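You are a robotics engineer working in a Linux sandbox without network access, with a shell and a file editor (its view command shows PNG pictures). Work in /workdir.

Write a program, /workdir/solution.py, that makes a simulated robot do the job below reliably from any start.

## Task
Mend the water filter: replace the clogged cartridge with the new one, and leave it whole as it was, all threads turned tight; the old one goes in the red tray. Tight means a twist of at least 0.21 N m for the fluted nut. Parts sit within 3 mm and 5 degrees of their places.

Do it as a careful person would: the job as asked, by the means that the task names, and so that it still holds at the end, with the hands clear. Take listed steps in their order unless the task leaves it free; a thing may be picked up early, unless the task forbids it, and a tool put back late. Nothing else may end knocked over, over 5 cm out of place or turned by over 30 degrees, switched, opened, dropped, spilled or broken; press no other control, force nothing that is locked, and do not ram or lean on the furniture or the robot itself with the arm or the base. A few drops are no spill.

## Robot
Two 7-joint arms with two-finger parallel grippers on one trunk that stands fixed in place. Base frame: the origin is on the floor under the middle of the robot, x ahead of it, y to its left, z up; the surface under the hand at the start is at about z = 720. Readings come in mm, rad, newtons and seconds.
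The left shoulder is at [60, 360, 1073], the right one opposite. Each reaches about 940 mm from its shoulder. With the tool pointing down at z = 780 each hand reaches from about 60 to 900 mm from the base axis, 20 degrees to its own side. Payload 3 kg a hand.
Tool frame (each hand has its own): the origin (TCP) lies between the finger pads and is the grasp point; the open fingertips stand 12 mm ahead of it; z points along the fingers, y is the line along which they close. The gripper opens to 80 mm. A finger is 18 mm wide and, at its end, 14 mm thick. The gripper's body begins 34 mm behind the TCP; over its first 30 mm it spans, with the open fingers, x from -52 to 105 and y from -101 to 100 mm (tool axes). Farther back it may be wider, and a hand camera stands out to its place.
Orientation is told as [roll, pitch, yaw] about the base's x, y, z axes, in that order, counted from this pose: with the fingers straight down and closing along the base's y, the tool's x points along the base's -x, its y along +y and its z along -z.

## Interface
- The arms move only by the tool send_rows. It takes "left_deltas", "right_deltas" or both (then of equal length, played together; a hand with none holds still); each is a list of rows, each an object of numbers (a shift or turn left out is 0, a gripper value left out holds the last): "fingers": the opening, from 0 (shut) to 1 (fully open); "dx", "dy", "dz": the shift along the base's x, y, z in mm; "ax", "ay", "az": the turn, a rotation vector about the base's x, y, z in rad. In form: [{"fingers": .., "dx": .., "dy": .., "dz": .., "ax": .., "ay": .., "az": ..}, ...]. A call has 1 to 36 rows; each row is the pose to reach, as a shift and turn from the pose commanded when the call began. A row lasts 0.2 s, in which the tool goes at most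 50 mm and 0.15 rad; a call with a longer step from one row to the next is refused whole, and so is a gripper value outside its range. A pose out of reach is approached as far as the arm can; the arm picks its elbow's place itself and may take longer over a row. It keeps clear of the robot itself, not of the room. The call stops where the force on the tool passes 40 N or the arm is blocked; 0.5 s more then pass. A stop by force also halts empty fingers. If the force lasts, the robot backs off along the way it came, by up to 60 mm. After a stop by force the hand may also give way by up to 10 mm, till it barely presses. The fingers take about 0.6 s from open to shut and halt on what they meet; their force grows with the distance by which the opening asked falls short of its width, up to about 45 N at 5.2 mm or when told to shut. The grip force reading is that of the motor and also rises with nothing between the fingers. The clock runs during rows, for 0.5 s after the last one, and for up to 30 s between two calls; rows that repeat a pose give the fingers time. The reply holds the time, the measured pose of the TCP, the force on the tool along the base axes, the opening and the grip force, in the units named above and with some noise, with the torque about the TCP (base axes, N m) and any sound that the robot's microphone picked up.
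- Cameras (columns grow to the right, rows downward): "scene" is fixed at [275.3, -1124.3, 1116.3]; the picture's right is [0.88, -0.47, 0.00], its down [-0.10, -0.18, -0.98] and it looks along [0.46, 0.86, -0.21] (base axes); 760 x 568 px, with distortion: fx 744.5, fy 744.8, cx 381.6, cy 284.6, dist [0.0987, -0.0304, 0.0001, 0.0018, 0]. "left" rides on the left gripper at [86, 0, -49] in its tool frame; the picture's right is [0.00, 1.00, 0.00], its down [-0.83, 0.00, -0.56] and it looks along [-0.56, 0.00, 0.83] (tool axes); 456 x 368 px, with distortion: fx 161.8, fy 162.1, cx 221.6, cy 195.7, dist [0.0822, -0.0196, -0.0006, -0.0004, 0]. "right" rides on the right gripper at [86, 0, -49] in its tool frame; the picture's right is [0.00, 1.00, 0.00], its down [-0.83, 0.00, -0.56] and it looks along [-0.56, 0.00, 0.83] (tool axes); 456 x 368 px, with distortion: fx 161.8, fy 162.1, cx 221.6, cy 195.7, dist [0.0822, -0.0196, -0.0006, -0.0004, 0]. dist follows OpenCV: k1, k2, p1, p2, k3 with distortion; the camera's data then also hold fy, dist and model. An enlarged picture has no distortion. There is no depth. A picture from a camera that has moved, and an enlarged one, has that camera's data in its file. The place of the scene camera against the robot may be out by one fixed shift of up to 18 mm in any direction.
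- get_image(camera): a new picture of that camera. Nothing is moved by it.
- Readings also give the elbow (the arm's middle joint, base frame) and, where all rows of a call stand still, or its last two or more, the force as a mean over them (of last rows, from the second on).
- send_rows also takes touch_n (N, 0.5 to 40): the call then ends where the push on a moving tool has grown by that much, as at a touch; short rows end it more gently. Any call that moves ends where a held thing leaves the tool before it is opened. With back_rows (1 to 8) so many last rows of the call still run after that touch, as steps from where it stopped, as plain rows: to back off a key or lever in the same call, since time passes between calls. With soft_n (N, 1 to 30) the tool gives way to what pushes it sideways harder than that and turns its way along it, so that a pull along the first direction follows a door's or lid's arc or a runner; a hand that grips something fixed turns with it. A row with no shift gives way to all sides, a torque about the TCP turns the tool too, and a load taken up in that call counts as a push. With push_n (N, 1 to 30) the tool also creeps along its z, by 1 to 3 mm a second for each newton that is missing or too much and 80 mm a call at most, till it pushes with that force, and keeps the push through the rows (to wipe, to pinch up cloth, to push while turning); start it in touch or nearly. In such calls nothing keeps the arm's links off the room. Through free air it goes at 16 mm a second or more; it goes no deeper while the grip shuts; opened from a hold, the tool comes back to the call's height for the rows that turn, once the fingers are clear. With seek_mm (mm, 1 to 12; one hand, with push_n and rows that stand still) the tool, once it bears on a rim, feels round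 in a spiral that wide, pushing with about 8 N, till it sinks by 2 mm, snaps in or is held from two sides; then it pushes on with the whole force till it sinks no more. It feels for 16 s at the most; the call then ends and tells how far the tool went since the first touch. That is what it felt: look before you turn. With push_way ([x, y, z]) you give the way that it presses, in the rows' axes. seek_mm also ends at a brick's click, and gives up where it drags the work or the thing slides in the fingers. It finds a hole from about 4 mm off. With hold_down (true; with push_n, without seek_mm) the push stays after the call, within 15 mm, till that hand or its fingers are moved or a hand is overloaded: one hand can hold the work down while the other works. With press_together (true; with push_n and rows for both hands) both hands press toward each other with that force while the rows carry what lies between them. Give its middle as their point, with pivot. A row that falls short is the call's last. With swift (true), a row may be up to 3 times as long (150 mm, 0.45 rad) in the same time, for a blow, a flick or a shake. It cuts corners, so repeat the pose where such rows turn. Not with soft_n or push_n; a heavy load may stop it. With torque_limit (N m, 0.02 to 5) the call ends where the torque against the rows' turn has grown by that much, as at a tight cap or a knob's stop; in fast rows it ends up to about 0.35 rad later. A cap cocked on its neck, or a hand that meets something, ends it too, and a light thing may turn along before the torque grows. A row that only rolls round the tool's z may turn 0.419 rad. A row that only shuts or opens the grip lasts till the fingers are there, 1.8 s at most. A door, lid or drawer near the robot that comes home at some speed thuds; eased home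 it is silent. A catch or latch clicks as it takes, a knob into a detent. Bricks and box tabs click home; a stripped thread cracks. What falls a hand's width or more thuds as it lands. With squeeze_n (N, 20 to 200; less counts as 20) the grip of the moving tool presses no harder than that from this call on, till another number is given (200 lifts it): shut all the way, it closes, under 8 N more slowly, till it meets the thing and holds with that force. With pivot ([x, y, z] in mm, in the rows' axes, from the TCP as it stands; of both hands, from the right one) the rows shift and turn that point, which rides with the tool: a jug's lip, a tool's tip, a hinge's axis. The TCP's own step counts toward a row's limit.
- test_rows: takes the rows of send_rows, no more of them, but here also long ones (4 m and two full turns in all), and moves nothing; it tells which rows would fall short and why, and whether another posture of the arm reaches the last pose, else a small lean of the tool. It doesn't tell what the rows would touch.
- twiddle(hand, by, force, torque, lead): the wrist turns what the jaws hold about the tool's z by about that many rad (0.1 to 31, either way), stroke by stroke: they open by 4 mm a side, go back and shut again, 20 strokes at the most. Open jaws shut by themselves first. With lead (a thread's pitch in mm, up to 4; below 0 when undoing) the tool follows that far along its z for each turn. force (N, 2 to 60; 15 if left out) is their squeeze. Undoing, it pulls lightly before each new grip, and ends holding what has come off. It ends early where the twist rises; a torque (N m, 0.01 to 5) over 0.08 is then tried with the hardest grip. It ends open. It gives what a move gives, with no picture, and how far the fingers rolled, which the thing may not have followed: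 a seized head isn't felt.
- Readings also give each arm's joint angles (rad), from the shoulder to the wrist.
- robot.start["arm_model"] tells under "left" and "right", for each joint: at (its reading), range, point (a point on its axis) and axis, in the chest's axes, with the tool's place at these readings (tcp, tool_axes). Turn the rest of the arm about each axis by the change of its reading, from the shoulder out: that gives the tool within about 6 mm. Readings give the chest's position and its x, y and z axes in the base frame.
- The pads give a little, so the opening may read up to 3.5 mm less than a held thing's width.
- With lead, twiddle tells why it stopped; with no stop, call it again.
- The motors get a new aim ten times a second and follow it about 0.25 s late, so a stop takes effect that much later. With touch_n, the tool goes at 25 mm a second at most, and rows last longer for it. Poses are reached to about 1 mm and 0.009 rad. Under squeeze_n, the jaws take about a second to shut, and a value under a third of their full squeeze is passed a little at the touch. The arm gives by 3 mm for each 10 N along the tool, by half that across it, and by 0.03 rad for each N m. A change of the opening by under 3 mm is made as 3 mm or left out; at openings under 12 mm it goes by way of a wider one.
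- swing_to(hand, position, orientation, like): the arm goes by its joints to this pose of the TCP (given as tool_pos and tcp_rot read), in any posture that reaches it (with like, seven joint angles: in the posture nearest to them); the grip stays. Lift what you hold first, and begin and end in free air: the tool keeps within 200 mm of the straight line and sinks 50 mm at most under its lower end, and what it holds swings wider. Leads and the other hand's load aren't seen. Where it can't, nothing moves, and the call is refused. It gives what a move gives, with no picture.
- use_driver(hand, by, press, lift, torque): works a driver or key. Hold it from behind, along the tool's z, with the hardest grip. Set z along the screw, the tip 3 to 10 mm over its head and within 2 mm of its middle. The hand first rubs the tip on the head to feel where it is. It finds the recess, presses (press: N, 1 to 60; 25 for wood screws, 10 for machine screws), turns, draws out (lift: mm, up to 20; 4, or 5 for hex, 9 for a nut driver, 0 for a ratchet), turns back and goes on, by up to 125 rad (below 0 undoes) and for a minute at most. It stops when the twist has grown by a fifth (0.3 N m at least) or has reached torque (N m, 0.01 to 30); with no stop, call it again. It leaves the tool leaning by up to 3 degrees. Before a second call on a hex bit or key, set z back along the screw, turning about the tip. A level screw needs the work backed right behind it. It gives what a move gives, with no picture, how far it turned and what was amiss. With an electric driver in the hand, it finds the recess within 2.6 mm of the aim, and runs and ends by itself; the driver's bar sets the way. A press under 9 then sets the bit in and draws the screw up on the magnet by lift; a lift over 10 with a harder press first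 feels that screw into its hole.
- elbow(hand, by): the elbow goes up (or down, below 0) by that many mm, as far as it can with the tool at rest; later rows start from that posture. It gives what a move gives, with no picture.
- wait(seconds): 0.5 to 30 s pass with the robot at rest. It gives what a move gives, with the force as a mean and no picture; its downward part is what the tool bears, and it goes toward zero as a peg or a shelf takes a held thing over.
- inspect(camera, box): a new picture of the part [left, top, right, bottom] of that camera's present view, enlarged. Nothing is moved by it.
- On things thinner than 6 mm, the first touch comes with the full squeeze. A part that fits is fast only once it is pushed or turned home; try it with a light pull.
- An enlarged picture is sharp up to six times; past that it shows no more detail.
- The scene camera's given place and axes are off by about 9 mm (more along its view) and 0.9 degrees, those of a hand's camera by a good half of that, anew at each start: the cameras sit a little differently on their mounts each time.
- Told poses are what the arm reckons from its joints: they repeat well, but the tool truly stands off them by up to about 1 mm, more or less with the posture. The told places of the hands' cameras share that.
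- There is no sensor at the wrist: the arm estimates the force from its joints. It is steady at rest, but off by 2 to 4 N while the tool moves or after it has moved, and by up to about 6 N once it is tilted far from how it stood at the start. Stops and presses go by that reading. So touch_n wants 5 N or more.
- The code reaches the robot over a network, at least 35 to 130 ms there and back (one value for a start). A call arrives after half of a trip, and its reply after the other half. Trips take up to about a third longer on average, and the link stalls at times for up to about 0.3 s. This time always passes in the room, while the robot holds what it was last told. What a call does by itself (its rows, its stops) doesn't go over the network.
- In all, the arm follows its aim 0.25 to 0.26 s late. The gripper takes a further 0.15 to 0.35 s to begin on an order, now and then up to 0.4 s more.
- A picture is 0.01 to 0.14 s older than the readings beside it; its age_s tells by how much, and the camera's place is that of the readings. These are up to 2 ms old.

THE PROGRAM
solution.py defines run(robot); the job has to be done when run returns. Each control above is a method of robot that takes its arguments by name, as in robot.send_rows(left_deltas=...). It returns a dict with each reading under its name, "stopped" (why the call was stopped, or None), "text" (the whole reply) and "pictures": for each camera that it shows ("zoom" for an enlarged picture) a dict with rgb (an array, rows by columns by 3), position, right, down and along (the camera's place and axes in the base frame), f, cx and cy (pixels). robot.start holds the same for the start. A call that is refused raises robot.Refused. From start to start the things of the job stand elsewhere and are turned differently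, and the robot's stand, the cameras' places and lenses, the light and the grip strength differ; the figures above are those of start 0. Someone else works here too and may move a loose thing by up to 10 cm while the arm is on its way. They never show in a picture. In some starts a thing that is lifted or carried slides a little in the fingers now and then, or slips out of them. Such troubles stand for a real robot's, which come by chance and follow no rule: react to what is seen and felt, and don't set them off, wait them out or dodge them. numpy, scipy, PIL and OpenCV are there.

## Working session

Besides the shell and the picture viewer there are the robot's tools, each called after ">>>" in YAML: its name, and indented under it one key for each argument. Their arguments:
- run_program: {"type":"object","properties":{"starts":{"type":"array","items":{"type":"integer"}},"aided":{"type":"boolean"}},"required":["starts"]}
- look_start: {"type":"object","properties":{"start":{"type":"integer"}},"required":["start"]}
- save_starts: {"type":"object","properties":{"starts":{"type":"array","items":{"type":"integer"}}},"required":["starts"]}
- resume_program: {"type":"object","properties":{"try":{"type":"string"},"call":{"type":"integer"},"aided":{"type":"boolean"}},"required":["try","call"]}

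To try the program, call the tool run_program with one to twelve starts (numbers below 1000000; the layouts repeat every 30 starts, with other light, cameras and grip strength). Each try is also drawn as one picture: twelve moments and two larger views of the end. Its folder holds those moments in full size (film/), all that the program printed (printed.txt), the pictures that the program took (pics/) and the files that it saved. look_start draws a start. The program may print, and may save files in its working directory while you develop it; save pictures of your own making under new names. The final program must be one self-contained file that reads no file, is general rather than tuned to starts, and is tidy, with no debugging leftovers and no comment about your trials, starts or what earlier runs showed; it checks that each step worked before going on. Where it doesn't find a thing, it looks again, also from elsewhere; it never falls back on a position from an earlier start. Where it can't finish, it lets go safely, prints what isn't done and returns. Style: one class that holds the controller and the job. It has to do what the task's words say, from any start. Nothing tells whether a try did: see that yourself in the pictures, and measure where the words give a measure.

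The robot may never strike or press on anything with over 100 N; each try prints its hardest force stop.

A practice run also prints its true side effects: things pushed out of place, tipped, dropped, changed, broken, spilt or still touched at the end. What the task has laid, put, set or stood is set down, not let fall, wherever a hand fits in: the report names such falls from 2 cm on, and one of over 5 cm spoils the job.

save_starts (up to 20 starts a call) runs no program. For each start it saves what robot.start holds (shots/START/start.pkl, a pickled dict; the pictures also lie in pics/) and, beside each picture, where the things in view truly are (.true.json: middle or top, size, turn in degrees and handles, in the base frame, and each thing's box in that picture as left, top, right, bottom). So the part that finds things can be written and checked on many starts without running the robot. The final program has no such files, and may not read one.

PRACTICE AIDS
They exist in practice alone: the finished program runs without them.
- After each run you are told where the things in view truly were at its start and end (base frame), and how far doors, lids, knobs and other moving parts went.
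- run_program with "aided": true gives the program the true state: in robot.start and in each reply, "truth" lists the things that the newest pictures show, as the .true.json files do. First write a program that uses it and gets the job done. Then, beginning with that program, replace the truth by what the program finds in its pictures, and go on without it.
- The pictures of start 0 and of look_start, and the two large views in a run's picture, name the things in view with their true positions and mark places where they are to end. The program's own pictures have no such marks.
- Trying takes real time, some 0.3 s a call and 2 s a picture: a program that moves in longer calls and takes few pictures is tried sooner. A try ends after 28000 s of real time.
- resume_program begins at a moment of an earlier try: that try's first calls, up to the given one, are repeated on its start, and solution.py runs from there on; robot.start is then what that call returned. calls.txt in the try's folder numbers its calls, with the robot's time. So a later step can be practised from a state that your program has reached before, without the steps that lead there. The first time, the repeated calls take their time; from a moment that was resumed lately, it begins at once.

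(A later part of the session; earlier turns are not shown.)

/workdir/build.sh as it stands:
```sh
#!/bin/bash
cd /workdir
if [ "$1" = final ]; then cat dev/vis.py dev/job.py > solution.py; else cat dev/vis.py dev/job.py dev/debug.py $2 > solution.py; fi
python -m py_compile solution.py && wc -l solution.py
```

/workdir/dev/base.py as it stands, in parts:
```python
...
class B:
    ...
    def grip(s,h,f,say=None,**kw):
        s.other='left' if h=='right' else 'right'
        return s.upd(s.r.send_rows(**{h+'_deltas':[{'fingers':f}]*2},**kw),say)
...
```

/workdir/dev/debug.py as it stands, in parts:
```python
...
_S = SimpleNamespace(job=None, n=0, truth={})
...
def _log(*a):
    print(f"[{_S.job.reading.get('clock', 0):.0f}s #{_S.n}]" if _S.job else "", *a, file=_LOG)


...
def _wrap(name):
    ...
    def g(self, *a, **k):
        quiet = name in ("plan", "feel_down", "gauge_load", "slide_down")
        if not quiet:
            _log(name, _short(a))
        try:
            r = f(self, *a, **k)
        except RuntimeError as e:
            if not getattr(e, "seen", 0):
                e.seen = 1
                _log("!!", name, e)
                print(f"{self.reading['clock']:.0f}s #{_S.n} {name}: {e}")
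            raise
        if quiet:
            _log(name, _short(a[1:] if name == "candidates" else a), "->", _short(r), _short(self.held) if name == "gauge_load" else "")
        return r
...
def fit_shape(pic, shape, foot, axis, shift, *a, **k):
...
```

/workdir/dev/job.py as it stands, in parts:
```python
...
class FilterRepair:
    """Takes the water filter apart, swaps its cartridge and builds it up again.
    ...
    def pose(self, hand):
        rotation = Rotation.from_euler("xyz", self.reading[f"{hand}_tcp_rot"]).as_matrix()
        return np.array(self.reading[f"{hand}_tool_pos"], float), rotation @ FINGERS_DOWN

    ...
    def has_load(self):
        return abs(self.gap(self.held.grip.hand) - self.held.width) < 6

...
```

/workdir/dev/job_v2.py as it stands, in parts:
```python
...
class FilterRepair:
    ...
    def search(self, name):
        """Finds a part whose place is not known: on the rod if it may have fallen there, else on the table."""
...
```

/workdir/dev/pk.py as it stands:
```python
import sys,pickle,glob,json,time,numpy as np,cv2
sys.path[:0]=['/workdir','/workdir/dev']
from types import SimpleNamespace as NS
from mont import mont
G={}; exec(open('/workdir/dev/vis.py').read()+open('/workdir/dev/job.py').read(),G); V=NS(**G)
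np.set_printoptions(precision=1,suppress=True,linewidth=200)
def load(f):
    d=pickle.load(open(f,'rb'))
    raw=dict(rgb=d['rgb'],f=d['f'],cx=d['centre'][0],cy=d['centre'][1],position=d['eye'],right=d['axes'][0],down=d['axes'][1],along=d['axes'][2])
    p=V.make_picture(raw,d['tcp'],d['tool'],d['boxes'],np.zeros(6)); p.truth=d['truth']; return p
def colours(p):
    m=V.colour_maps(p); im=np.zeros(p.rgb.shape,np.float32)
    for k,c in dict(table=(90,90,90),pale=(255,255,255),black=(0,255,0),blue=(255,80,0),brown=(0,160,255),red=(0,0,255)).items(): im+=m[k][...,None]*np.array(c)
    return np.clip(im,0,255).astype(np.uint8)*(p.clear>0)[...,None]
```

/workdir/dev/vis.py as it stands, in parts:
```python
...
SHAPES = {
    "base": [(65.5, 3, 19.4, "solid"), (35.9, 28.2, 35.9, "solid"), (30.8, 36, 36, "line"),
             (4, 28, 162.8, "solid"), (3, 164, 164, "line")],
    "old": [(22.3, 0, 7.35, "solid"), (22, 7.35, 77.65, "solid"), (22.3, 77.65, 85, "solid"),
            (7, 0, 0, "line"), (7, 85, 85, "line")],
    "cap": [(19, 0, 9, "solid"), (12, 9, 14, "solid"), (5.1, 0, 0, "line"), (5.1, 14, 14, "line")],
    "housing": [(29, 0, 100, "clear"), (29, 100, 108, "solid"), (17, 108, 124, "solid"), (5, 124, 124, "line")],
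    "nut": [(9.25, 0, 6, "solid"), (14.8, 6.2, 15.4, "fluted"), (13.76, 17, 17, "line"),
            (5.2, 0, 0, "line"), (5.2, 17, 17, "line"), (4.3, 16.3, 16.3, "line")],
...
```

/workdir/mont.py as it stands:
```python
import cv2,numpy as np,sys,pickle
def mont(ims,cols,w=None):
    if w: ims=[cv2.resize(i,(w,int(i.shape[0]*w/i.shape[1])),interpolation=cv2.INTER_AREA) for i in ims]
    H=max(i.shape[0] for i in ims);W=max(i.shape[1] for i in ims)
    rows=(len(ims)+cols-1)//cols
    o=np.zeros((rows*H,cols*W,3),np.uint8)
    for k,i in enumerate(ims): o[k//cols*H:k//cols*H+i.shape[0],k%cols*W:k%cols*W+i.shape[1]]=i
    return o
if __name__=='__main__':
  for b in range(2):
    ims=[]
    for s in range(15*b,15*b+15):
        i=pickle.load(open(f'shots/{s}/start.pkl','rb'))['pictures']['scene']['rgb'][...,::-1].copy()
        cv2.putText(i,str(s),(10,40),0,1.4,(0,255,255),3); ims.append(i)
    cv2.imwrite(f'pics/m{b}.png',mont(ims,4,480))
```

View /tmp/a.png

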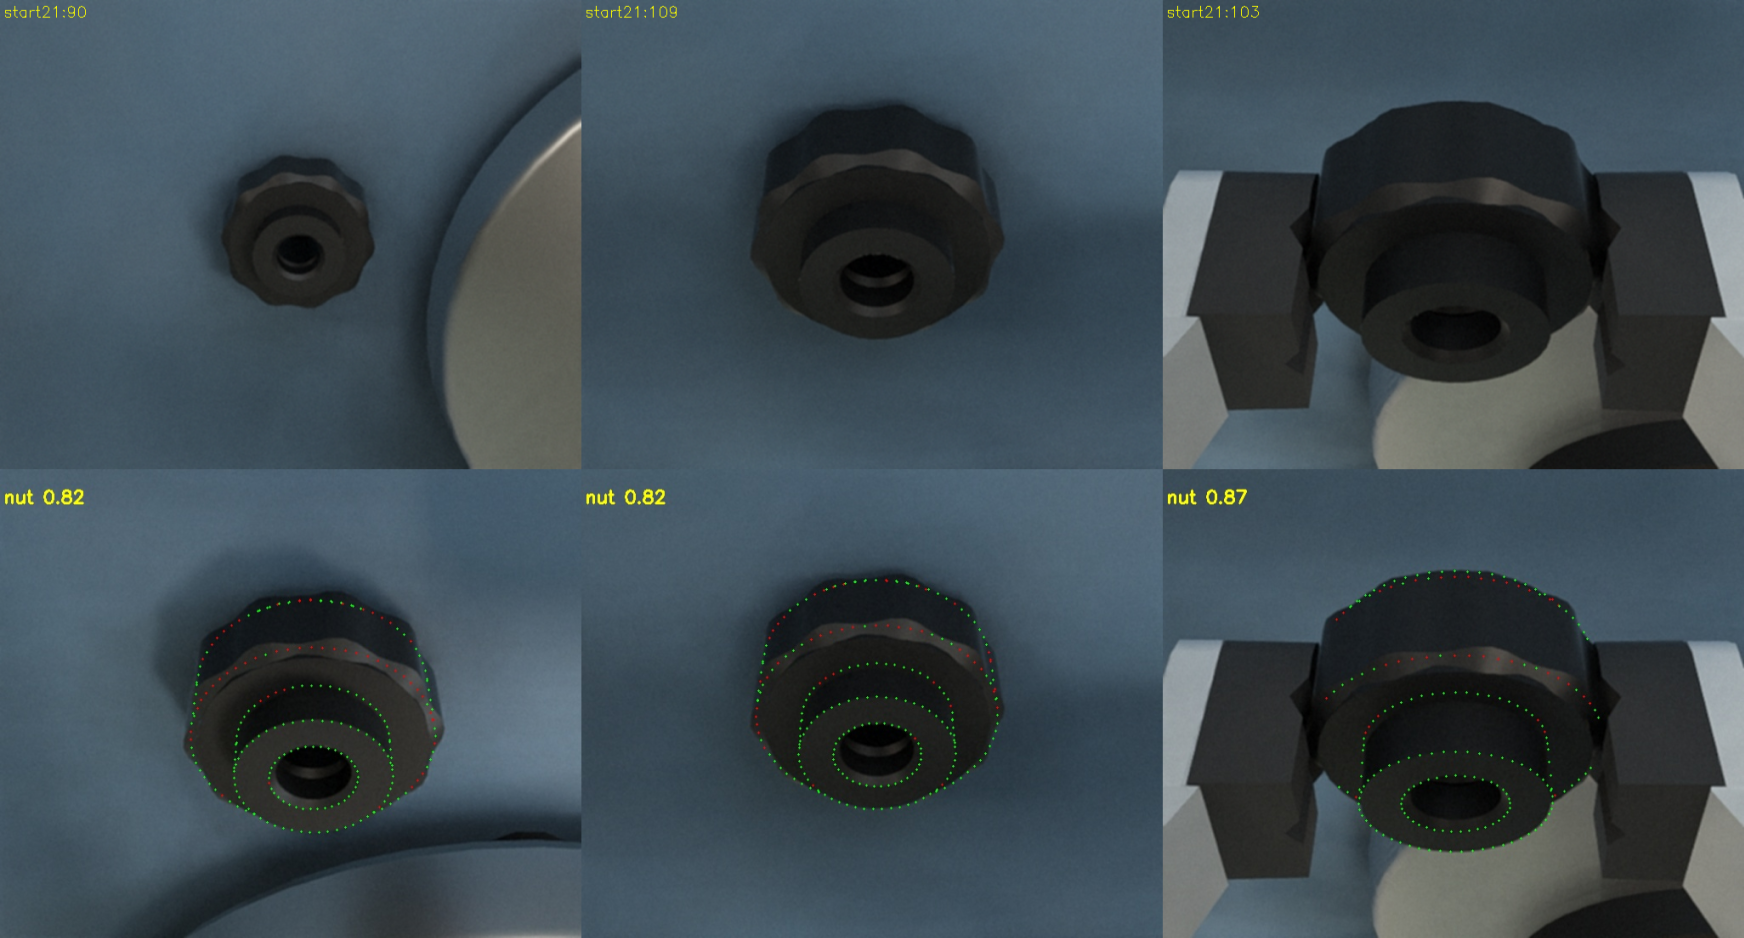

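```bash
cd /workdir/dev; cat > t7.py <<'E'
from pk import *
import re,collections
old=list(V.SHAPES['nut'])
def model(rh,lo): return [(rh,0,6,"solid"),(14.8,lo,15.4,"fluted"),(13.76,6,6,"line"),(13.76,17,17,"line"),(5.2,0,0,"line"),(5.2,17,17,"line"),(4.3,16.3,16.3,"line")]
M={'old':old,'9/6.2':model(9,6.2),'9/7.6':model(9,7.6),'9.1/7.6':model(9.1,7.6)}
R=collections.defaultdict(list)
for f in sorted(glob.glob('/workdir/runs/01[45]_start*/log.txt')):
    d=f[:-7]; seen=set()
    for l in open(f):
        m=re.search(r'fit p(\d+) nut foot \[([^\]]*)\].*lean ([\d.]+) score ([\d.]+)',l)
        if m and float(m[4])>.72 and m[1] not in seen:
            foot=np.array(m[2].split(),float); lean=float(m[3])
            kind='inv' if lean>175 and foot[2]<740 else 'table' if lean<1 and foot[2]<723 else 'rod' if lean<1 and abs(foot[2]-872)<2 else 'hand' if lean<3 and foot[2]>890 else None
            if not kind: continue
            seen.add(m[1]); p=load(d+f'p{m[1]}.pkl'); ax=V.UP*(1 if lean<90 else -1)
            z={'inv':737,'table':720,'rod':872,'hand':foot[2]}[kind]
            for k,sh in M.items():
                r=V.fit_shape(p,sh,np.r_[foot[:2],z],ax,(4,4,3))
                R[kind,k].append(np.r_[(r.foot-np.r_[foot[:2],z])@p.tool*[1,1,-1],r.score])
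np.set_printoptions(precision=2)
for k,v in sorted(R.items()): print(k,len(v),np.mean(v,0),np.std(v,0))
E
python t7.py
```

```text
('hand', '9.1/7.6') 13 [ 0.13 -0.03  0.08  0.85] [0.22 0.07 0.1  0.02]
('hand', '9/6.2') 13 [ 0.11 -0.03  0.07  0.95] [0.56 0.07 0.26 0.03]
('hand', '9/7.6') 13 [ 0.34 -0.03  0.18  0.85] [0.23 0.07 0.11 0.02]
('hand', 'old') 13 [-0.21 -0.03 -0.08  0.95] [0.26 0.06 0.11 0.02]
('inv', '9.1/7.6') 21 [ 0.41 -0.04 -1.09  0.83] [0.66 0.03 0.72 0.05]
('inv', '9/6.2') 21 [ 0.67 -0.05 -0.75  0.84] [0.7  0.03 0.56 0.05]
('inv', '9/7.6') 21 [ 0.67 -0.05 -0.75  0.84] [0.69 0.03 0.57 0.05]
('inv', 'old') 21 [-0.47 -0.02 -1.97  0.81] [1.08 0.03 0.85 0.04]
('rod', '9.1/7.6') 48 [ 0.02  0.01 -0.16  0.87] [0.09 0.03 0.6  0.02]
('rod', '9/6.2') 48 [-0.06  0.01 -0.24  0.91] [0.06 0.03 0.6  0.01]
('rod', '9/7.6') 48 [ 0.02  0.01 -0.17  0.87] [0.09 0.03 0.6  0.02]
('rod', 'old') 48 [-0.06  0.01 -0.24  0.91] [0.06 0.03 0.6  0.01]
('table', '9.1/7.6') 101 [ 0.11 -0.   -0.51  0.83] [0.14 0.03 0.64 0.04]
('table', '9/6.2') 101 [ 0.04  0.   -0.57  0.86] [0.11 0.03 0.61 0.06]
('table', '9/7.6') 101 [ 0.11 -0.   -0.51  0.83] [0.14 0.03 0.64 0.04]
('table', 'old') 101 [ 0.04  0.   -0.57  0.86] [0.11 0.03 0.61 0.06]
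```

```bash
cd /workdir; python - <<'E'
v=open('dev/vis.py').read()
a='''[(9.25, 0, 6, "solid"), (14.8, 6.2, 15.4, "fluted"), (13.76, 17, 17, "line"),'''
assert a in v
v=v.replace(a,'''[(9.1, 0, 6, "solid"), (14.8, 6.4, 15.4, "fluted"), (13.76, 6, 6, "line"), (13.76, 17, 17, "line"),''')
open('dev/vis.py','w').write(v)
E
cat > dev/hook.py <<'E'


import os as _os, random as _random
_START = int(_os.getcwd().split("start")[-1])
_R = _random.Random(_START * 7 + _SEED)
_inner = FilterRepair.call
_count = {}
_made = []


def _hook_call(self, control, **k):
    key = next((a for a in k if a.endswith("_deltas")), None)
    if control == "send_rows" and self.held and key.startswith(self.held.grip.hand) and "touch_n" not in k:
        rows = k[key]
        last = rows[-1]
        if np.linalg.norm([last.get(a, 0) for a in ("dx", "dy", "dz")]) > 30 and self.has_load():
            tag = (self.held.name, "on" if self.placed.get("old") == "tray" else "off")
            _count[tag] = _count.get(tag, 0) + 1
            spec = _DROPS.get(_START, {}).get(tag)
            if _START not in _DROPS and len(_made) < _MAX and _R.random() < _RATE:
                spec = (_count[tag], _R.random())
            if spec and spec[0] == _count[tag]:
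                _made.append(1)
                n = max(1, int(spec[1] * len(rows)))
                rows = [dict(r) for r in rows[:n + 2]]
                rows[max(0, n - 2)]["fingers"] = min(1, (self.held.width + 12) / 80)
                rows += [dict(rows[-1], fingers=min(1, (self.held.width + 12) / 80))] * 2
                _inner(self, control, **{key: rows[:36]})
                r = _inner(self, control, **{key: [{"fingers": 0.0}] * 2})
                _log("   FORCED DROP", tag, spec, r[key[:-7] + "_tool_pos"], r[key[:-7] + "_finger_gap"])
                print("forced", tag)
                r = dict(r, stopped="the held thing left the tool")
                return r
    return _inner(self, control, **k)


FilterRepair.call = _hook_call
_gauge = FilterRepair.gauge_load


def _hook_gauge(self):
    _gauge(self)
    bias = _BIAS.get(_START)
    if bias and self.placed.get("old") == "tray":
        self.held.foot = self.held.foot + np.array([bias[0], bias[1], 0]) @ self.pose(self.held.grip.hand)[1]


FilterRepair.gauge_load = _hook_gauge
E
cat > /tmp/cfg.py <<'E'

_SEED, _RATE, _MAX = 1, 0.16, 3
_BIAS = {3: (-1.5, 1)}
_DROPS = {
 3: {},
 8: {("nut", "off"): (1, 0.7), ("new", "on"): (1, 0.6)},
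 10: {("cap", "off"): (2, 0.7), ("housing", "on"): (1, 0.6)},
 23: {("housing", "off"): (2, 0.1), ("nut", "on"): (1, 0.9)},
}
E
python - <<'E'
d=open('/workdir/dev/debug.py').read()
d=d.replace('''print(f"{self.reading['clock']:.0f}s #{_S.n} {name}: {e}")''','''_S.said = getattr(_S, "said", []) + [str(e)[:40]]
                if _S.said.count(str(e)[:40]) <= 2:
                    print(f"#{_S.n} {name}: {'LEFT TOOL' if 'left the tool' in str(e) else str(e)[:130]}")''')
open('/workdir/dev/debug.py','w').write(d)
E
cat /tmp/cfg.py dev/hook.py > /tmp/extra.py; ./build.sh x /tmp/extra.py; python -m pyflakes solution.py 2>/dev/null | head; cd dev; timeout 100 python plan_test.py | head -3
```

```text
1589 solution.py
0 disc 0.94/0.48 3 nut>ta:L0 hou>ta:L0 cap>ta:L0 old>tr:R45 new>ro:L45 cap>ro:L0 hou>ro:L0 nut>ro:L0 2.1
1 disc 0.93/0.59 12 nut>ta:R0 hou>ta:R0 cap>ta:L0 old>tr:R45 new>ro:L45 cap>ro:L0 hou>ro:L0 nut>ro:R0 4.3
2 disc 0.95/0.73 7 nut>ta:L0 hou>ta:L0 cap>ta:L0 old>tr:R40m8 new>ta:L15m10 new>ro:R40m8 cap>ro:L0 hou>ro:L0 nut>ro:L0 4.9
Traceback (most recent call last):
  File "/workdir/dev/plan_test.py", line 42, in <module>
    print(s,' '.join(out),round(time.time()-t,1),flush=True)
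    ~~~~~^^^^^^^^^^^^^^^^^^^^^^^^^^^^^^^^^^^^^^^^^^^^^^^^^^^
BrokenPipeError: [Errno 32] Broken pipe
Exception ignored on flushing sys.stdout:
BrokenPipeError: [Errno 32] Broken pipe
```

>>> run_program:
  starts: [3,8,10,23,30,31,32,35,37,39,41,43]
  aided: true

```text
start 3: the program ran to its end; ended at 947 s after 331 calls; force stops 0; side effects: none; picture: runs/016_start3/film.png
truly, at the start (base frame, mm): water filter base middle [776.0, -49.0, 802.0], turned -55.0 degrees; new cartridge middle [762.0, 216.0, 762.0], turned 99.0 degrees; sealing cap middle [754.0, -40.0, 840.0], turned -55.0 degrees; clear filter housing middle [754.0, -40.0, 810.0], turned -55.0 degrees; fluted nut middle [754.0, -40.0, 880.0], turned -55.0 degrees; clogged cartridge middle [754.0, -40.0, 790.0], turned -55.0 degrees; scrap top [707.0, -292.0, 724.0], turned -61.0 degrees; red tray middle [707.0, -292.0, 735.0], turned -61.0 degrees
truly, at the end (base frame, mm): water filter base middle [776.0, -49.0, 802.0], turned -55.0 degrees; new cartridge middle [753.0, -40.0, 790.0], turned 84.0 degrees; sealing cap middle [754.0, -40.0, 840.0], turned -40.0 degrees; clear filter housing middle [754.0, -40.0, 810.0], turned -42.0 degrees; fluted nut middle [754.0, -40.0, 880.0], turned 121.0 degrees; clogged cartridge middle [692.0, -264.0, 766.0], turned -69.0 degrees; scrap top [707.0, -292.0, 724.0], turned -61.0 degrees; red tray middle [707.0, -292.0, 735.0], turned -61.0 degrees
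#103 set_down: LEFT TOOL

start 8: the program ran to its end; ended at 1289 s after 517 calls; force stops 0; side effects: none; picture: runs/016_start8/film.png
truly, at the start (base frame, mm): water filter base middle [797.0, -57.0, 802.0], turned -65.0 degrees; new cartridge middle [643.0, 1.0, 762.0], turned 7.0 degrees; sealing cap middle [776.0, -44.0, 840.0], turned -65.0 degrees; clear filter housing middle [776.0, -44.0, 810.0], turned -65.0 degrees; fluted nut middle [776.0, -44.0, 880.0], turned -65.0 degrees; clogged cartridge middle [776.0, -44.0, 790.0], turned -65.0 degrees; scrap top [763.0, -513.0, 724.0], turned -126.0 degrees
truly, at the end (base frame, mm): water filter base middle [797.0, -57.0, 802.0], turned -65.0 degrees; new cartridge middle [776.0, -43.0, 790.0], turned 4.0 degrees; sealing cap middle [777.0, -44.0, 840.0], turned -57.0 degrees; clear filter housing middle [776.0, -44.0, 810.0], turned -51.0 degrees; fluted nut middle [776.0, -44.0, 880.0], turned -78.0 degrees; clogged cartridge middle [763.0, -513.0, 766.0], turned -92.0 degrees; scrap top [763.0, -513.0, 724.0], turned -126.0 degrees; red tray middle [763.0, -513.0, 735.0], turned -126.0 degrees
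forced ('nut', 'off')
#59 set_down: LEFT TOOL
forced ('new', 'on')
#177 take: LEFT TOOL
#279 take: LEFT TOOL
#373 thread_on: LEFT TOOL

start 10: the program ran to its end; ended at 913 s after 355 calls; force stops 0; side effects: none; picture: runs/016_start10/film.png
truly, at the start (base frame, mm): water filter base middle [810.0, 67.0, 802.0], turned -94.0 degrees; new cartridge middle [813.0, 270.0, 762.0], turned -16.0 degrees; sealing cap middle [798.0, 88.0, 840.0], turned -94.0 degrees; clear filter housing middle [798.0, 88.0, 810.0], turned -94.0 degrees; fluted nut middle [798.0, 88.0, 880.0], turned -94.0 degrees; clogged cartridge middle [798.0, 88.0, 790.0], turned -94.0 degrees; scrap top [727.0, -355.0, 724.0], turned -128.0 degrees; red tray middle [727.0, -355.0, 735.0], turned -128.0 degrees
truly, at the end (base frame, mm): water filter base middle [810.0, 67.0, 802.0], turned -94.0 degrees; new cartridge middle [798.0, 87.0, 790.0], turned -30.0 degrees; sealing cap middle [798.0, 88.0, 840.0], turned -30.0 degrees; clear filter housing middle [798.0, 87.0, 810.0], turned -92.0 degrees; fluted nut middle [798.0, 88.0, 880.0], turned -100.0 degrees; clogged cartridge middle [729.0, -356.0, 766.0], turned -114.0 degrees; scrap top [727.0, -355.0, 724.0], turned -128.0 degrees; red tray middle [727.0, -355.0, 735.0], turned -128.0 degrees
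forced ('cap', 'off')
#99 set_down: LEFT TOOL
forced ('housing', 'on')
#238 take: LEFT TOOL

start 23: the program ran to its end; ended at 680 s after 296 calls; force stops 0; side effects: none; picture: runs/016_start23/film.png
truly, at the start (base frame, mm): water filter base middle [724.0, 46.0, 802.0], turned -104.0 degrees; new cartridge middle [739.0, 216.0, 762.0], turned -109.0 degrees; sealing cap middle [716.0, 69.0, 840.0], turned -104.0 degrees; clear filter housing middle [716.0, 69.0, 810.0], turned -104.0 degrees; fluted nut middle [716.0, 69.0, 880.0], turned -104.0 degrees; clogged cartridge middle [716.0, 69.0, 790.0], turned -104.0 degrees; scrap top [839.0, -292.0, 724.0], turned -94.0 degrees; red tray middle [839.0, -292.0, 735.0], turned -94.0 degrees
truly, at the end (base frame, mm): water filter base middle [724.0, 46.0, 802.0], turned -104.0 degrees; new cartridge middle [739.0, 216.0, 762.0], turned -109.0 degrees; sealing cap middle [717.0, 69.0, 840.0], turned -101.0 degrees; clear filter housing middle [583.0, 10.0, 748.0], turned 169.0 degrees; fluted nut middle [544.0, 25.0, 728.0], turned -169.0 degrees; clogged cartridge middle [717.0, 70.0, 790.0], turned -103.0 degrees; scrap top [839.0, -292.0, 724.0], turned -94.0 degrees
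#64 set_down: LEFT TOOL
forced ('housing', 'off')
#139 set_down: LEFT TOOL
#158 sight_part: the fluted nut is not where it was
#175 bring: no hand can move the housing
#195 bring: no hand can move the housing
Stopped: no hand can move the housing. Not done: clogged cartridge to the tray, new cartridge to the rod, sealing cap to the rod, housing to the rod, fluted nut to the rod.

start 30: the program ran to its end; ended at 865 s after 383 calls; force stops 0; side effects: none; picture: runs/016_start30/film.png
truly, at the start (base frame, mm): water filter base middle [756.0, 48.0, 802.0], turned -88.0 degrees; new cartridge middle [869.0, 198.0, 762.0], turned 126.0 degrees; sealing cap middle [742.0, 68.0, 840.0], turned -88.0 degrees; clear filter housing middle [742.0, 68.0, 810.0], turned -88.0 degrees; fluted nut middle [742.0, 68.0, 880.0], turned -88.0 degrees; clogged cartridge middle [742.0, 68.0, 790.0], turned -88.0 degrees; scrap top [787.0, -285.0, 724.0], turned -63.0 degrees; red tray middle [787.0, -285.0, 735.0], turned -63.0 degrees
truly, at the end (base frame, mm): water filter base middle [756.0, 48.0, 802.0], turned -88.0 degrees; new cartridge middle [950.0, -4.0, 740.0], turned 89.0 degrees; sealing cap middle [675.0, 200.0, 727.0], turned -80.0 degrees; clear filter housing middle [677.0, -101.0, 782.0], turned -97.0 degrees; fluted nut middle [601.0, 65.0, 728.0], turned -97.0 degrees; clogged cartridge middle [788.0, -286.0, 766.0], turned -111.0 degrees; scrap top [787.0, -285.0, 724.0], turned -63.0 degrees
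forced ('housing', 'off')
#81 set_down: LEFT TOOL
forced ('new', 'on')
#187 thread_on: LEFT TOOL
#225 bring: no hand can move the new cartridge
#251 bring: no hand can move the new cartridge
Stopped: no hand can move the new cartridge. Not done: new cartridge to the rod, sealing cap to the rod, housing to the rod, fluted nut to the rod.

start 31: the program ran to its end; ended at 1077 s after 427 calls; force stops 0; side effects: none; picture: runs/016_start31/film.png
truly, at the start (base frame, mm): water filter base middle [737.0, 3.0, 802.0], turned -61.0 degrees; new cartridge middle [909.0, 130.0, 762.0], turned -104.0 degrees; sealing cap middle [715.0, 14.0, 840.0], turned -61.0 degrees; clear filter housing middle [715.0, 14.0, 810.0], turned -61.0 degrees; fluted nut middle [715.0, 14.0, 880.0], turned -61.0 degrees; clogged cartridge middle [715.0, 14.0, 790.0], turned -61.0 degrees; scrap top [838.0, -334.0, 724.0], turned -63.0 degrees; red tray middle [838.0, -334.0, 735.0], turned -63.0 degrees
truly, at the end (base frame, mm): water filter base middle [737.0, 3.0, 802.0], turned -61.0 degrees; new cartridge middle [716.0, 14.0, 790.0], turned -116.0 degrees; sealing cap middle [715.0, 14.0, 840.0], turned 67.0 degrees; clear filter housing middle [716.0, 14.0, 810.0], turned -83.0 degrees; fluted nut middle [715.0, 14.0, 880.0], turned 166.0 degrees; clogged cartridge middle [838.0, -337.0, 766.0], turned -89.0 degrees; scrap top [838.0, -334.0, 724.0], turned -63.0 degrees
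forced ('nut', 'off')
#64 set_down: LEFT TOOL
forced ('housing', 'off')
#119 set_down: LEFT TOOL
forced ('cap', 'on')
#255 thread_on: LEFT TOOL
solution.py:1198: UserWarning: Gimbal lock detected. Setting third angle to zero since it is not possible to uniquely determine all angles.
  self.swing(hand, HANDOVER + [0, 45 * SIDES[hand], 0], tool, joints)

start 32: the program ran to its end; ended at 1108 s after 554 calls; force stops 0; side effects: none; picture: runs/016_start32/film.png
truly, at the start (base frame, mm): water filter base middle [690.0, 226.0, 802.0], turned -147.0 degrees; new cartridge middle [885.0, 171.0, 762.0], turned -115.0 degrees; sealing cap middle [700.0, 248.0, 840.0], turned -147.0 degrees; clear filter housing middle [700.0, 248.0, 810.0], turned -147.0 degrees; fluted nut middle [700.0, 248.0, 880.0], turned -147.0 degrees; clogged cartridge middle [700.0, 248.0, 790.0], turned -147.0 degrees; scrap top [833.0, -208.0, 724.0], turned -117.0 degrees; red tray middle [833.0, -208.0, 735.0], turned -117.0 degrees
truly, at the end (base frame, mm): water filter base middle [690.0, 226.0, 802.0], turned -147.0 degrees; new cartridge middle [710.0, 170.0, 758.0], turned -171.0 degrees; sealing cap middle [569.0, 185.0, 727.0], turned -153.0 degrees; clear filter housing middle [704.0, 409.0, 782.0], turned -133.0 degrees; fluted nut middle [569.0, 304.0, 728.0], turned -164.0 degrees; clogged cartridge middle [833.0, -208.0, 766.0], turned 179.0 degrees; scrap top [833.0, -208.0, 724.0], turned -117.0 degrees
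forced ('new', 'on')
#146 set_down: LEFT TOOL
#207 bring: the new cartridge was not found
#264 bring: the new cartridge was not found
Stopped: the new cartridge was not found. Not done: new cartridge to the rod, sealing cap to the rod, housing to the rod, fluted nut to the rod.

start 35: the program ran to its end; ended at 1250 s after 644 calls; force stops 0; side effects: none; picture: runs/016_start35/film.png
truly, at the start (base frame, mm): water filter base middle [741.0, 154.0, 802.0], turned -106.0 degrees; new cartridge middle [927.0, 265.0, 762.0], turned 29.0 degrees; sealing cap middle [734.0, 177.0, 840.0], turned -106.0 degrees; clear filter housing middle [734.0, 177.0, 810.0], turned -106.0 degrees; fluted nut middle [734.0, 177.0, 880.0], turned -106.0 degrees; clogged cartridge middle [734.0, 177.0, 790.0], turned -106.0 degrees; scrap top [790.0, -169.0, 724.0], turned -77.0 degrees; red tray middle [790.0, -169.0, 735.0], turned -77.0 degrees
truly, at the end (base frame, mm): water filter base middle [741.0, 154.0, 802.0], turned -106.0 degrees; new cartridge middle [751.0, 135.0, 798.0], turned 0.0 degrees; sealing cap middle [586.0, 170.0, 727.0], turned -110.0 degrees; clear filter housing middle [645.0, 380.0, 782.0], turned -89.0 degrees; fluted nut middle [630.0, 275.0, 728.0], turned -101.0 degrees; clogged cartridge middle [776.0, -173.0, 766.0], turned -128.0 degrees; scrap top [790.0, -169.0, 724.0], turned -77.0 degrees
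forced ('cap', 'off')
#98 take: LEFT TOOL
forced ('new', 'on')
#171 set_down: LEFT TOOL
#243 bring: the new cartridge was not found
#308 bring: the new cartridge was not found
Stopped: the new cartridge was not found. Not done: new cartridge to the rod, sealing cap to the rod, housing to the rod, fluted nut to the rod.

start 37: the program ran to its end; ended at 718 s after 336 calls; force stops 0; side effects: none; picture: runs/016_start37/film.png
truly, at the start (base frame, mm): water filter base middle [749.0, -76.0, 802.0], turned -75.0 degrees; new cartridge middle [911.0, 72.0, 762.0], turned 148.0 degrees; sealing cap middle [731.0, -60.0, 840.0], turned -75.0 degrees; clear filter housing middle [731.0, -60.0, 810.0], turned -75.0 degrees; fluted nut middle [731.0, -60.0, 880.0], turned -75.0 degrees; clogged cartridge middle [731.0, -60.0, 790.0], turned -75.0 degrees; scrap top [704.0, -343.0, 724.0], turned -93.0 degrees; red tray middle [704.0, -343.0, 735.0], turned -93.0 degrees
truly, at the end (base frame, mm): water filter base middle [749.0, -76.0, 802.0], turned -75.0 degrees; new cartridge middle [942.0, 27.0, 762.0], turned 148.0 degrees; sealing cap middle [600.0, 5.0, 727.0], turned -76.0 degrees; clear filter housing middle [570.0, -236.0, 782.0], turned -85.0 degrees; fluted nut middle [600.0, -115.0, 728.0], turned 92.0 degrees; clogged cartridge middle [704.0, -346.0, 766.0], turned -97.0 degrees; scrap top [704.0, -343.0, 724.0], turned -93.0 degrees; red tray middle [704.0, -343.0, 735.0], turned -93.0 degrees
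#153 take: the new cartridge is not in the fingers
#191 bring: no hand can move the new cartridge
#214 bring: no hand can move the new cartridge
Stopped: no hand can move the new cartridge. Not done: new cartridge to the rod, sealing cap to the rod, housing to the rod, fluted nut to the rod.

start 39: the program ran to its end; ended at 1097 s after 424 calls; force stops 0; side effects: none; picture: runs/016_start39/film.png
truly, at the start (base frame, mm): water filter base middle [816.0, 94.0, 802.0], turned -97.0 degrees; new cartridge middle [600.0, 198.0, 762.0], turned -101.0 degrees; sealing cap middle [805.0, 116.0, 840.0], turned -97.0 degrees; clear filter housing middle [805.0, 116.0, 810.0], turned -97.0 degrees; fluted nut middle [805.0, 116.0, 880.0], turned -97.0 degrees; clogged cartridge middle [805.0, 116.0, 790.0], turned -97.0 degrees; scrap top [763.0, -204.0, 724.0], turned -111.0 degrees; red tray middle [763.0, -204.0, 735.0], turned -111.0 degrees
truly, at the end (base frame, mm): water filter base middle [816.0, 94.0, 802.0], turned -97.0 degrees; new cartridge middle [806.0, 116.0, 790.0], turned -102.0 degrees; sealing cap middle [805.0, 116.0, 840.0], turned -94.0 degrees; clear filter housing middle [805.0, 116.0, 810.0], turned -96.0 degrees; fluted nut middle [805.0, 116.0, 880.0], turned 126.0 degrees; clogged cartridge middle [750.0, -199.0, 766.0], turned -117.0 degrees; scrap top [763.0, -204.0, 724.0], turned -111.0 degrees
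forced ('nut', 'off')
#61 set_down: LEFT TOOL
forced ('new', 'off')
#95 take: LEFT TOOL
forced ('nut', 'off')

start 41: the program ran to its end; ended at 936 s after 488 calls; force stops 0; side effects: wf seal on the floor; picture: runs/016_start41/film.png
truly, at the start (base frame, mm): water filter base middle [787.0, -25.0, 802.0], turned -43.0 degrees; new cartridge middle [730.0, 259.0, 762.0], turned 77.0 degrees; sealing cap middle [764.0, -20.0, 840.0], turned -43.0 degrees; clear filter housing middle [764.0, -20.0, 810.0], turned -43.0 degrees; fluted nut middle [764.0, -20.0, 880.0], turned -43.0 degrees; clogged cartridge middle [764.0, -20.0, 790.0], turned -43.0 degrees; scrap top [794.0, -267.0, 724.0], turned -54.0 degrees
truly, at the end (base frame, mm): water filter base middle [787.0, -25.0, 802.0], turned -43.0 degrees; new cartridge middle [764.0, -20.0, 790.0], turned 57.0 degrees; sealing cap middle [-592.0, -1265.0, 7.0], turned -56.0 degrees; clear filter housing middle [630.0, -191.0, 782.0], turned -51.0 degrees; fluted nut middle [629.0, -70.0, 728.0], turned 139.0 degrees; clogged cartridge middle [796.0, -269.0, 766.0], turned -103.0 degrees; scrap top [794.0, -267.0, 724.0], turned -54.0 degrees
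forced ('old', 'off')
#120 set_down: LEFT TOOL
forced ('cap', 'on')
#220 thread_on: LEFT TOOL
#260 bring: the sealing cap was not found
#297 bring: the sealing cap was not found
Stopped: the sealing cap was not found. Not done: sealing cap to the rod, housing to the rod, fluted nut to the rod.

start 43: the program ran to its end; ended at 1132 s after 469 calls; force stops 0; side effects: none; picture: runs/016_start43/film.png
truly, at the start (base frame, mm): water filter base middle [805.0, -16.0, 802.0], turned -38.0 degrees; new cartridge middle [721.0, 289.0, 762.0], turned -176.0 degrees; sealing cap middle [781.0, -14.0, 840.0], turned -38.0 degrees; clear filter housing middle [781.0, -14.0, 810.0], turned -38.0 degrees; fluted nut middle [781.0, -14.0, 880.0], turned -38.0 degrees; clogged cartridge middle [781.0, -14.0, 790.0], turned -38.0 degrees; scrap top [865.0, -314.0, 724.0], turned -114.0 degrees
truly, at the end (base frame, mm): water filter base middle [805.0, -15.0, 802.0], turned -38.0 degrees; new cartridge middle [781.0, -13.0, 790.0], turned 161.0 degrees; sealing cap middle [781.0, -13.0, 840.0], turned -1.0 degrees; clear filter housing middle [781.0, -13.0, 810.0], turned -39.0 degrees; fluted nut middle [781.0, -13.0, 880.0], turned 120.0 degrees; clogged cartridge middle [845.0, -322.0, 766.0], turned -61.0 degrees; scrap top [865.0, -314.0, 724.0], turned -114.0 degrees
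forced ('cap', 'off')
#101 set_down: LEFT TOOL
forced ('new', 'on')
#189 take: LEFT TOOL
forced ('new', 'on')
#239 take: LEFT TOOL
#281 sight_part: the new cartridge is not where it was
solution.py:1198: UserWarning: Gimbal lock detected. Setting third angle to zero since it is not possible to uniquely determine all angles.
  self.swing(hand, HANDOVER + [0, 45 * SIDES[hand], 0], tool, joints)
```

```bash
cd /workdir; ls; cat build.sh lg.sh; wc -l dev/*.py; cat /tmp/cfg.py
```

```text
__pycache__
build.sh
dev
lg.sh
mk.py
mont.py
pics
runs
shots
solution.py
start0
tab.py
#!/bin/bash
cd /workdir
if [ "$1" = final ]; then cat dev/vis.py dev/job.py > solution.py; else cat dev/vis.py dev/job.py dev/debug.py $2 > solution.py; fi
python -m py_compile solution.py && wc -l solution.py
#!/bin/bash
# lg.sh run pattern nlines
awk -v p="$2" 'index($0,p){f=1} f' runs/$1/log.txt | sed -E 's/ends=\(\([^a-z]*\)\) //g; s/; the commanded pose[^p]*(pose now lies on the row.s line, as far along as the tool got|is now the measured one)?//; s/the force on the tool changed by as much as was asked/TOUCH/; s/stopped in row/row/; s/axis=\[0.00 0.00 1.00\] //g; s/now lies on the row.s line, as far along as the tool got//; s/grip=\{[^}]*\} //; s/planned_axis=.*//' | grep -v "stops so far" | cut -c1-${4:-200} | head -${3:-60}
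    54 dev/base.py
    20 dev/basefit.py
    13 dev/bias.py
    24 dev/collect1.py
    27 dev/cons.py
   129 dev/debug.py
    58 dev/dimfit.py
    15 dev/dims.py
    21 dev/e1.py
    41 dev/e2.py
    32 dev/e3.py
    36 dev/e4.py
    31 dev/e5.py
    18 dev/e6.py
    16 dev/fb.py
    18 dev/ho.py
    48 dev/hook.py
  1006 dev/job.py
   598 dev/job_v1.py
   877 dev/job_v2.py
    47 dev/kin.py
    30 dev/nutfit.py
    17 dev/off.py
    14 dev/pk.py
    42 dev/plan_test.py
    25 dev/rect.py
    14 dev/show.py
    23 dev/sil.py
    15 dev/t1.py
    14 dev/t2.py
    21 dev/t3.py
    26 dev/t4.py
    20 dev/t5.py
    27 dev/t6.py
    21 dev/t7.py
   397 dev/vis.py
    86 dev/vis2.py
   342 dev/vis_old.py
   339 dev/vis_v1.py
   395 dev/vis_v2.py
  4997 total

_SEED, _RATE, _MAX = 1, 0.16, 3
_BIAS = {3: (-1.5, 1)}
_DROPS = {
 3: {},
 8: {("nut", "off"): (1, 0.7), ("new", "on"): (1, 0.6)},
 10: {("cap", "off"): (2, 0.7), ("housing", "on"): (1, 0.6)},
 23: {("housing", "off"): (2, 0.1), ("nut", "on"): (1, 0.9)},
}
```

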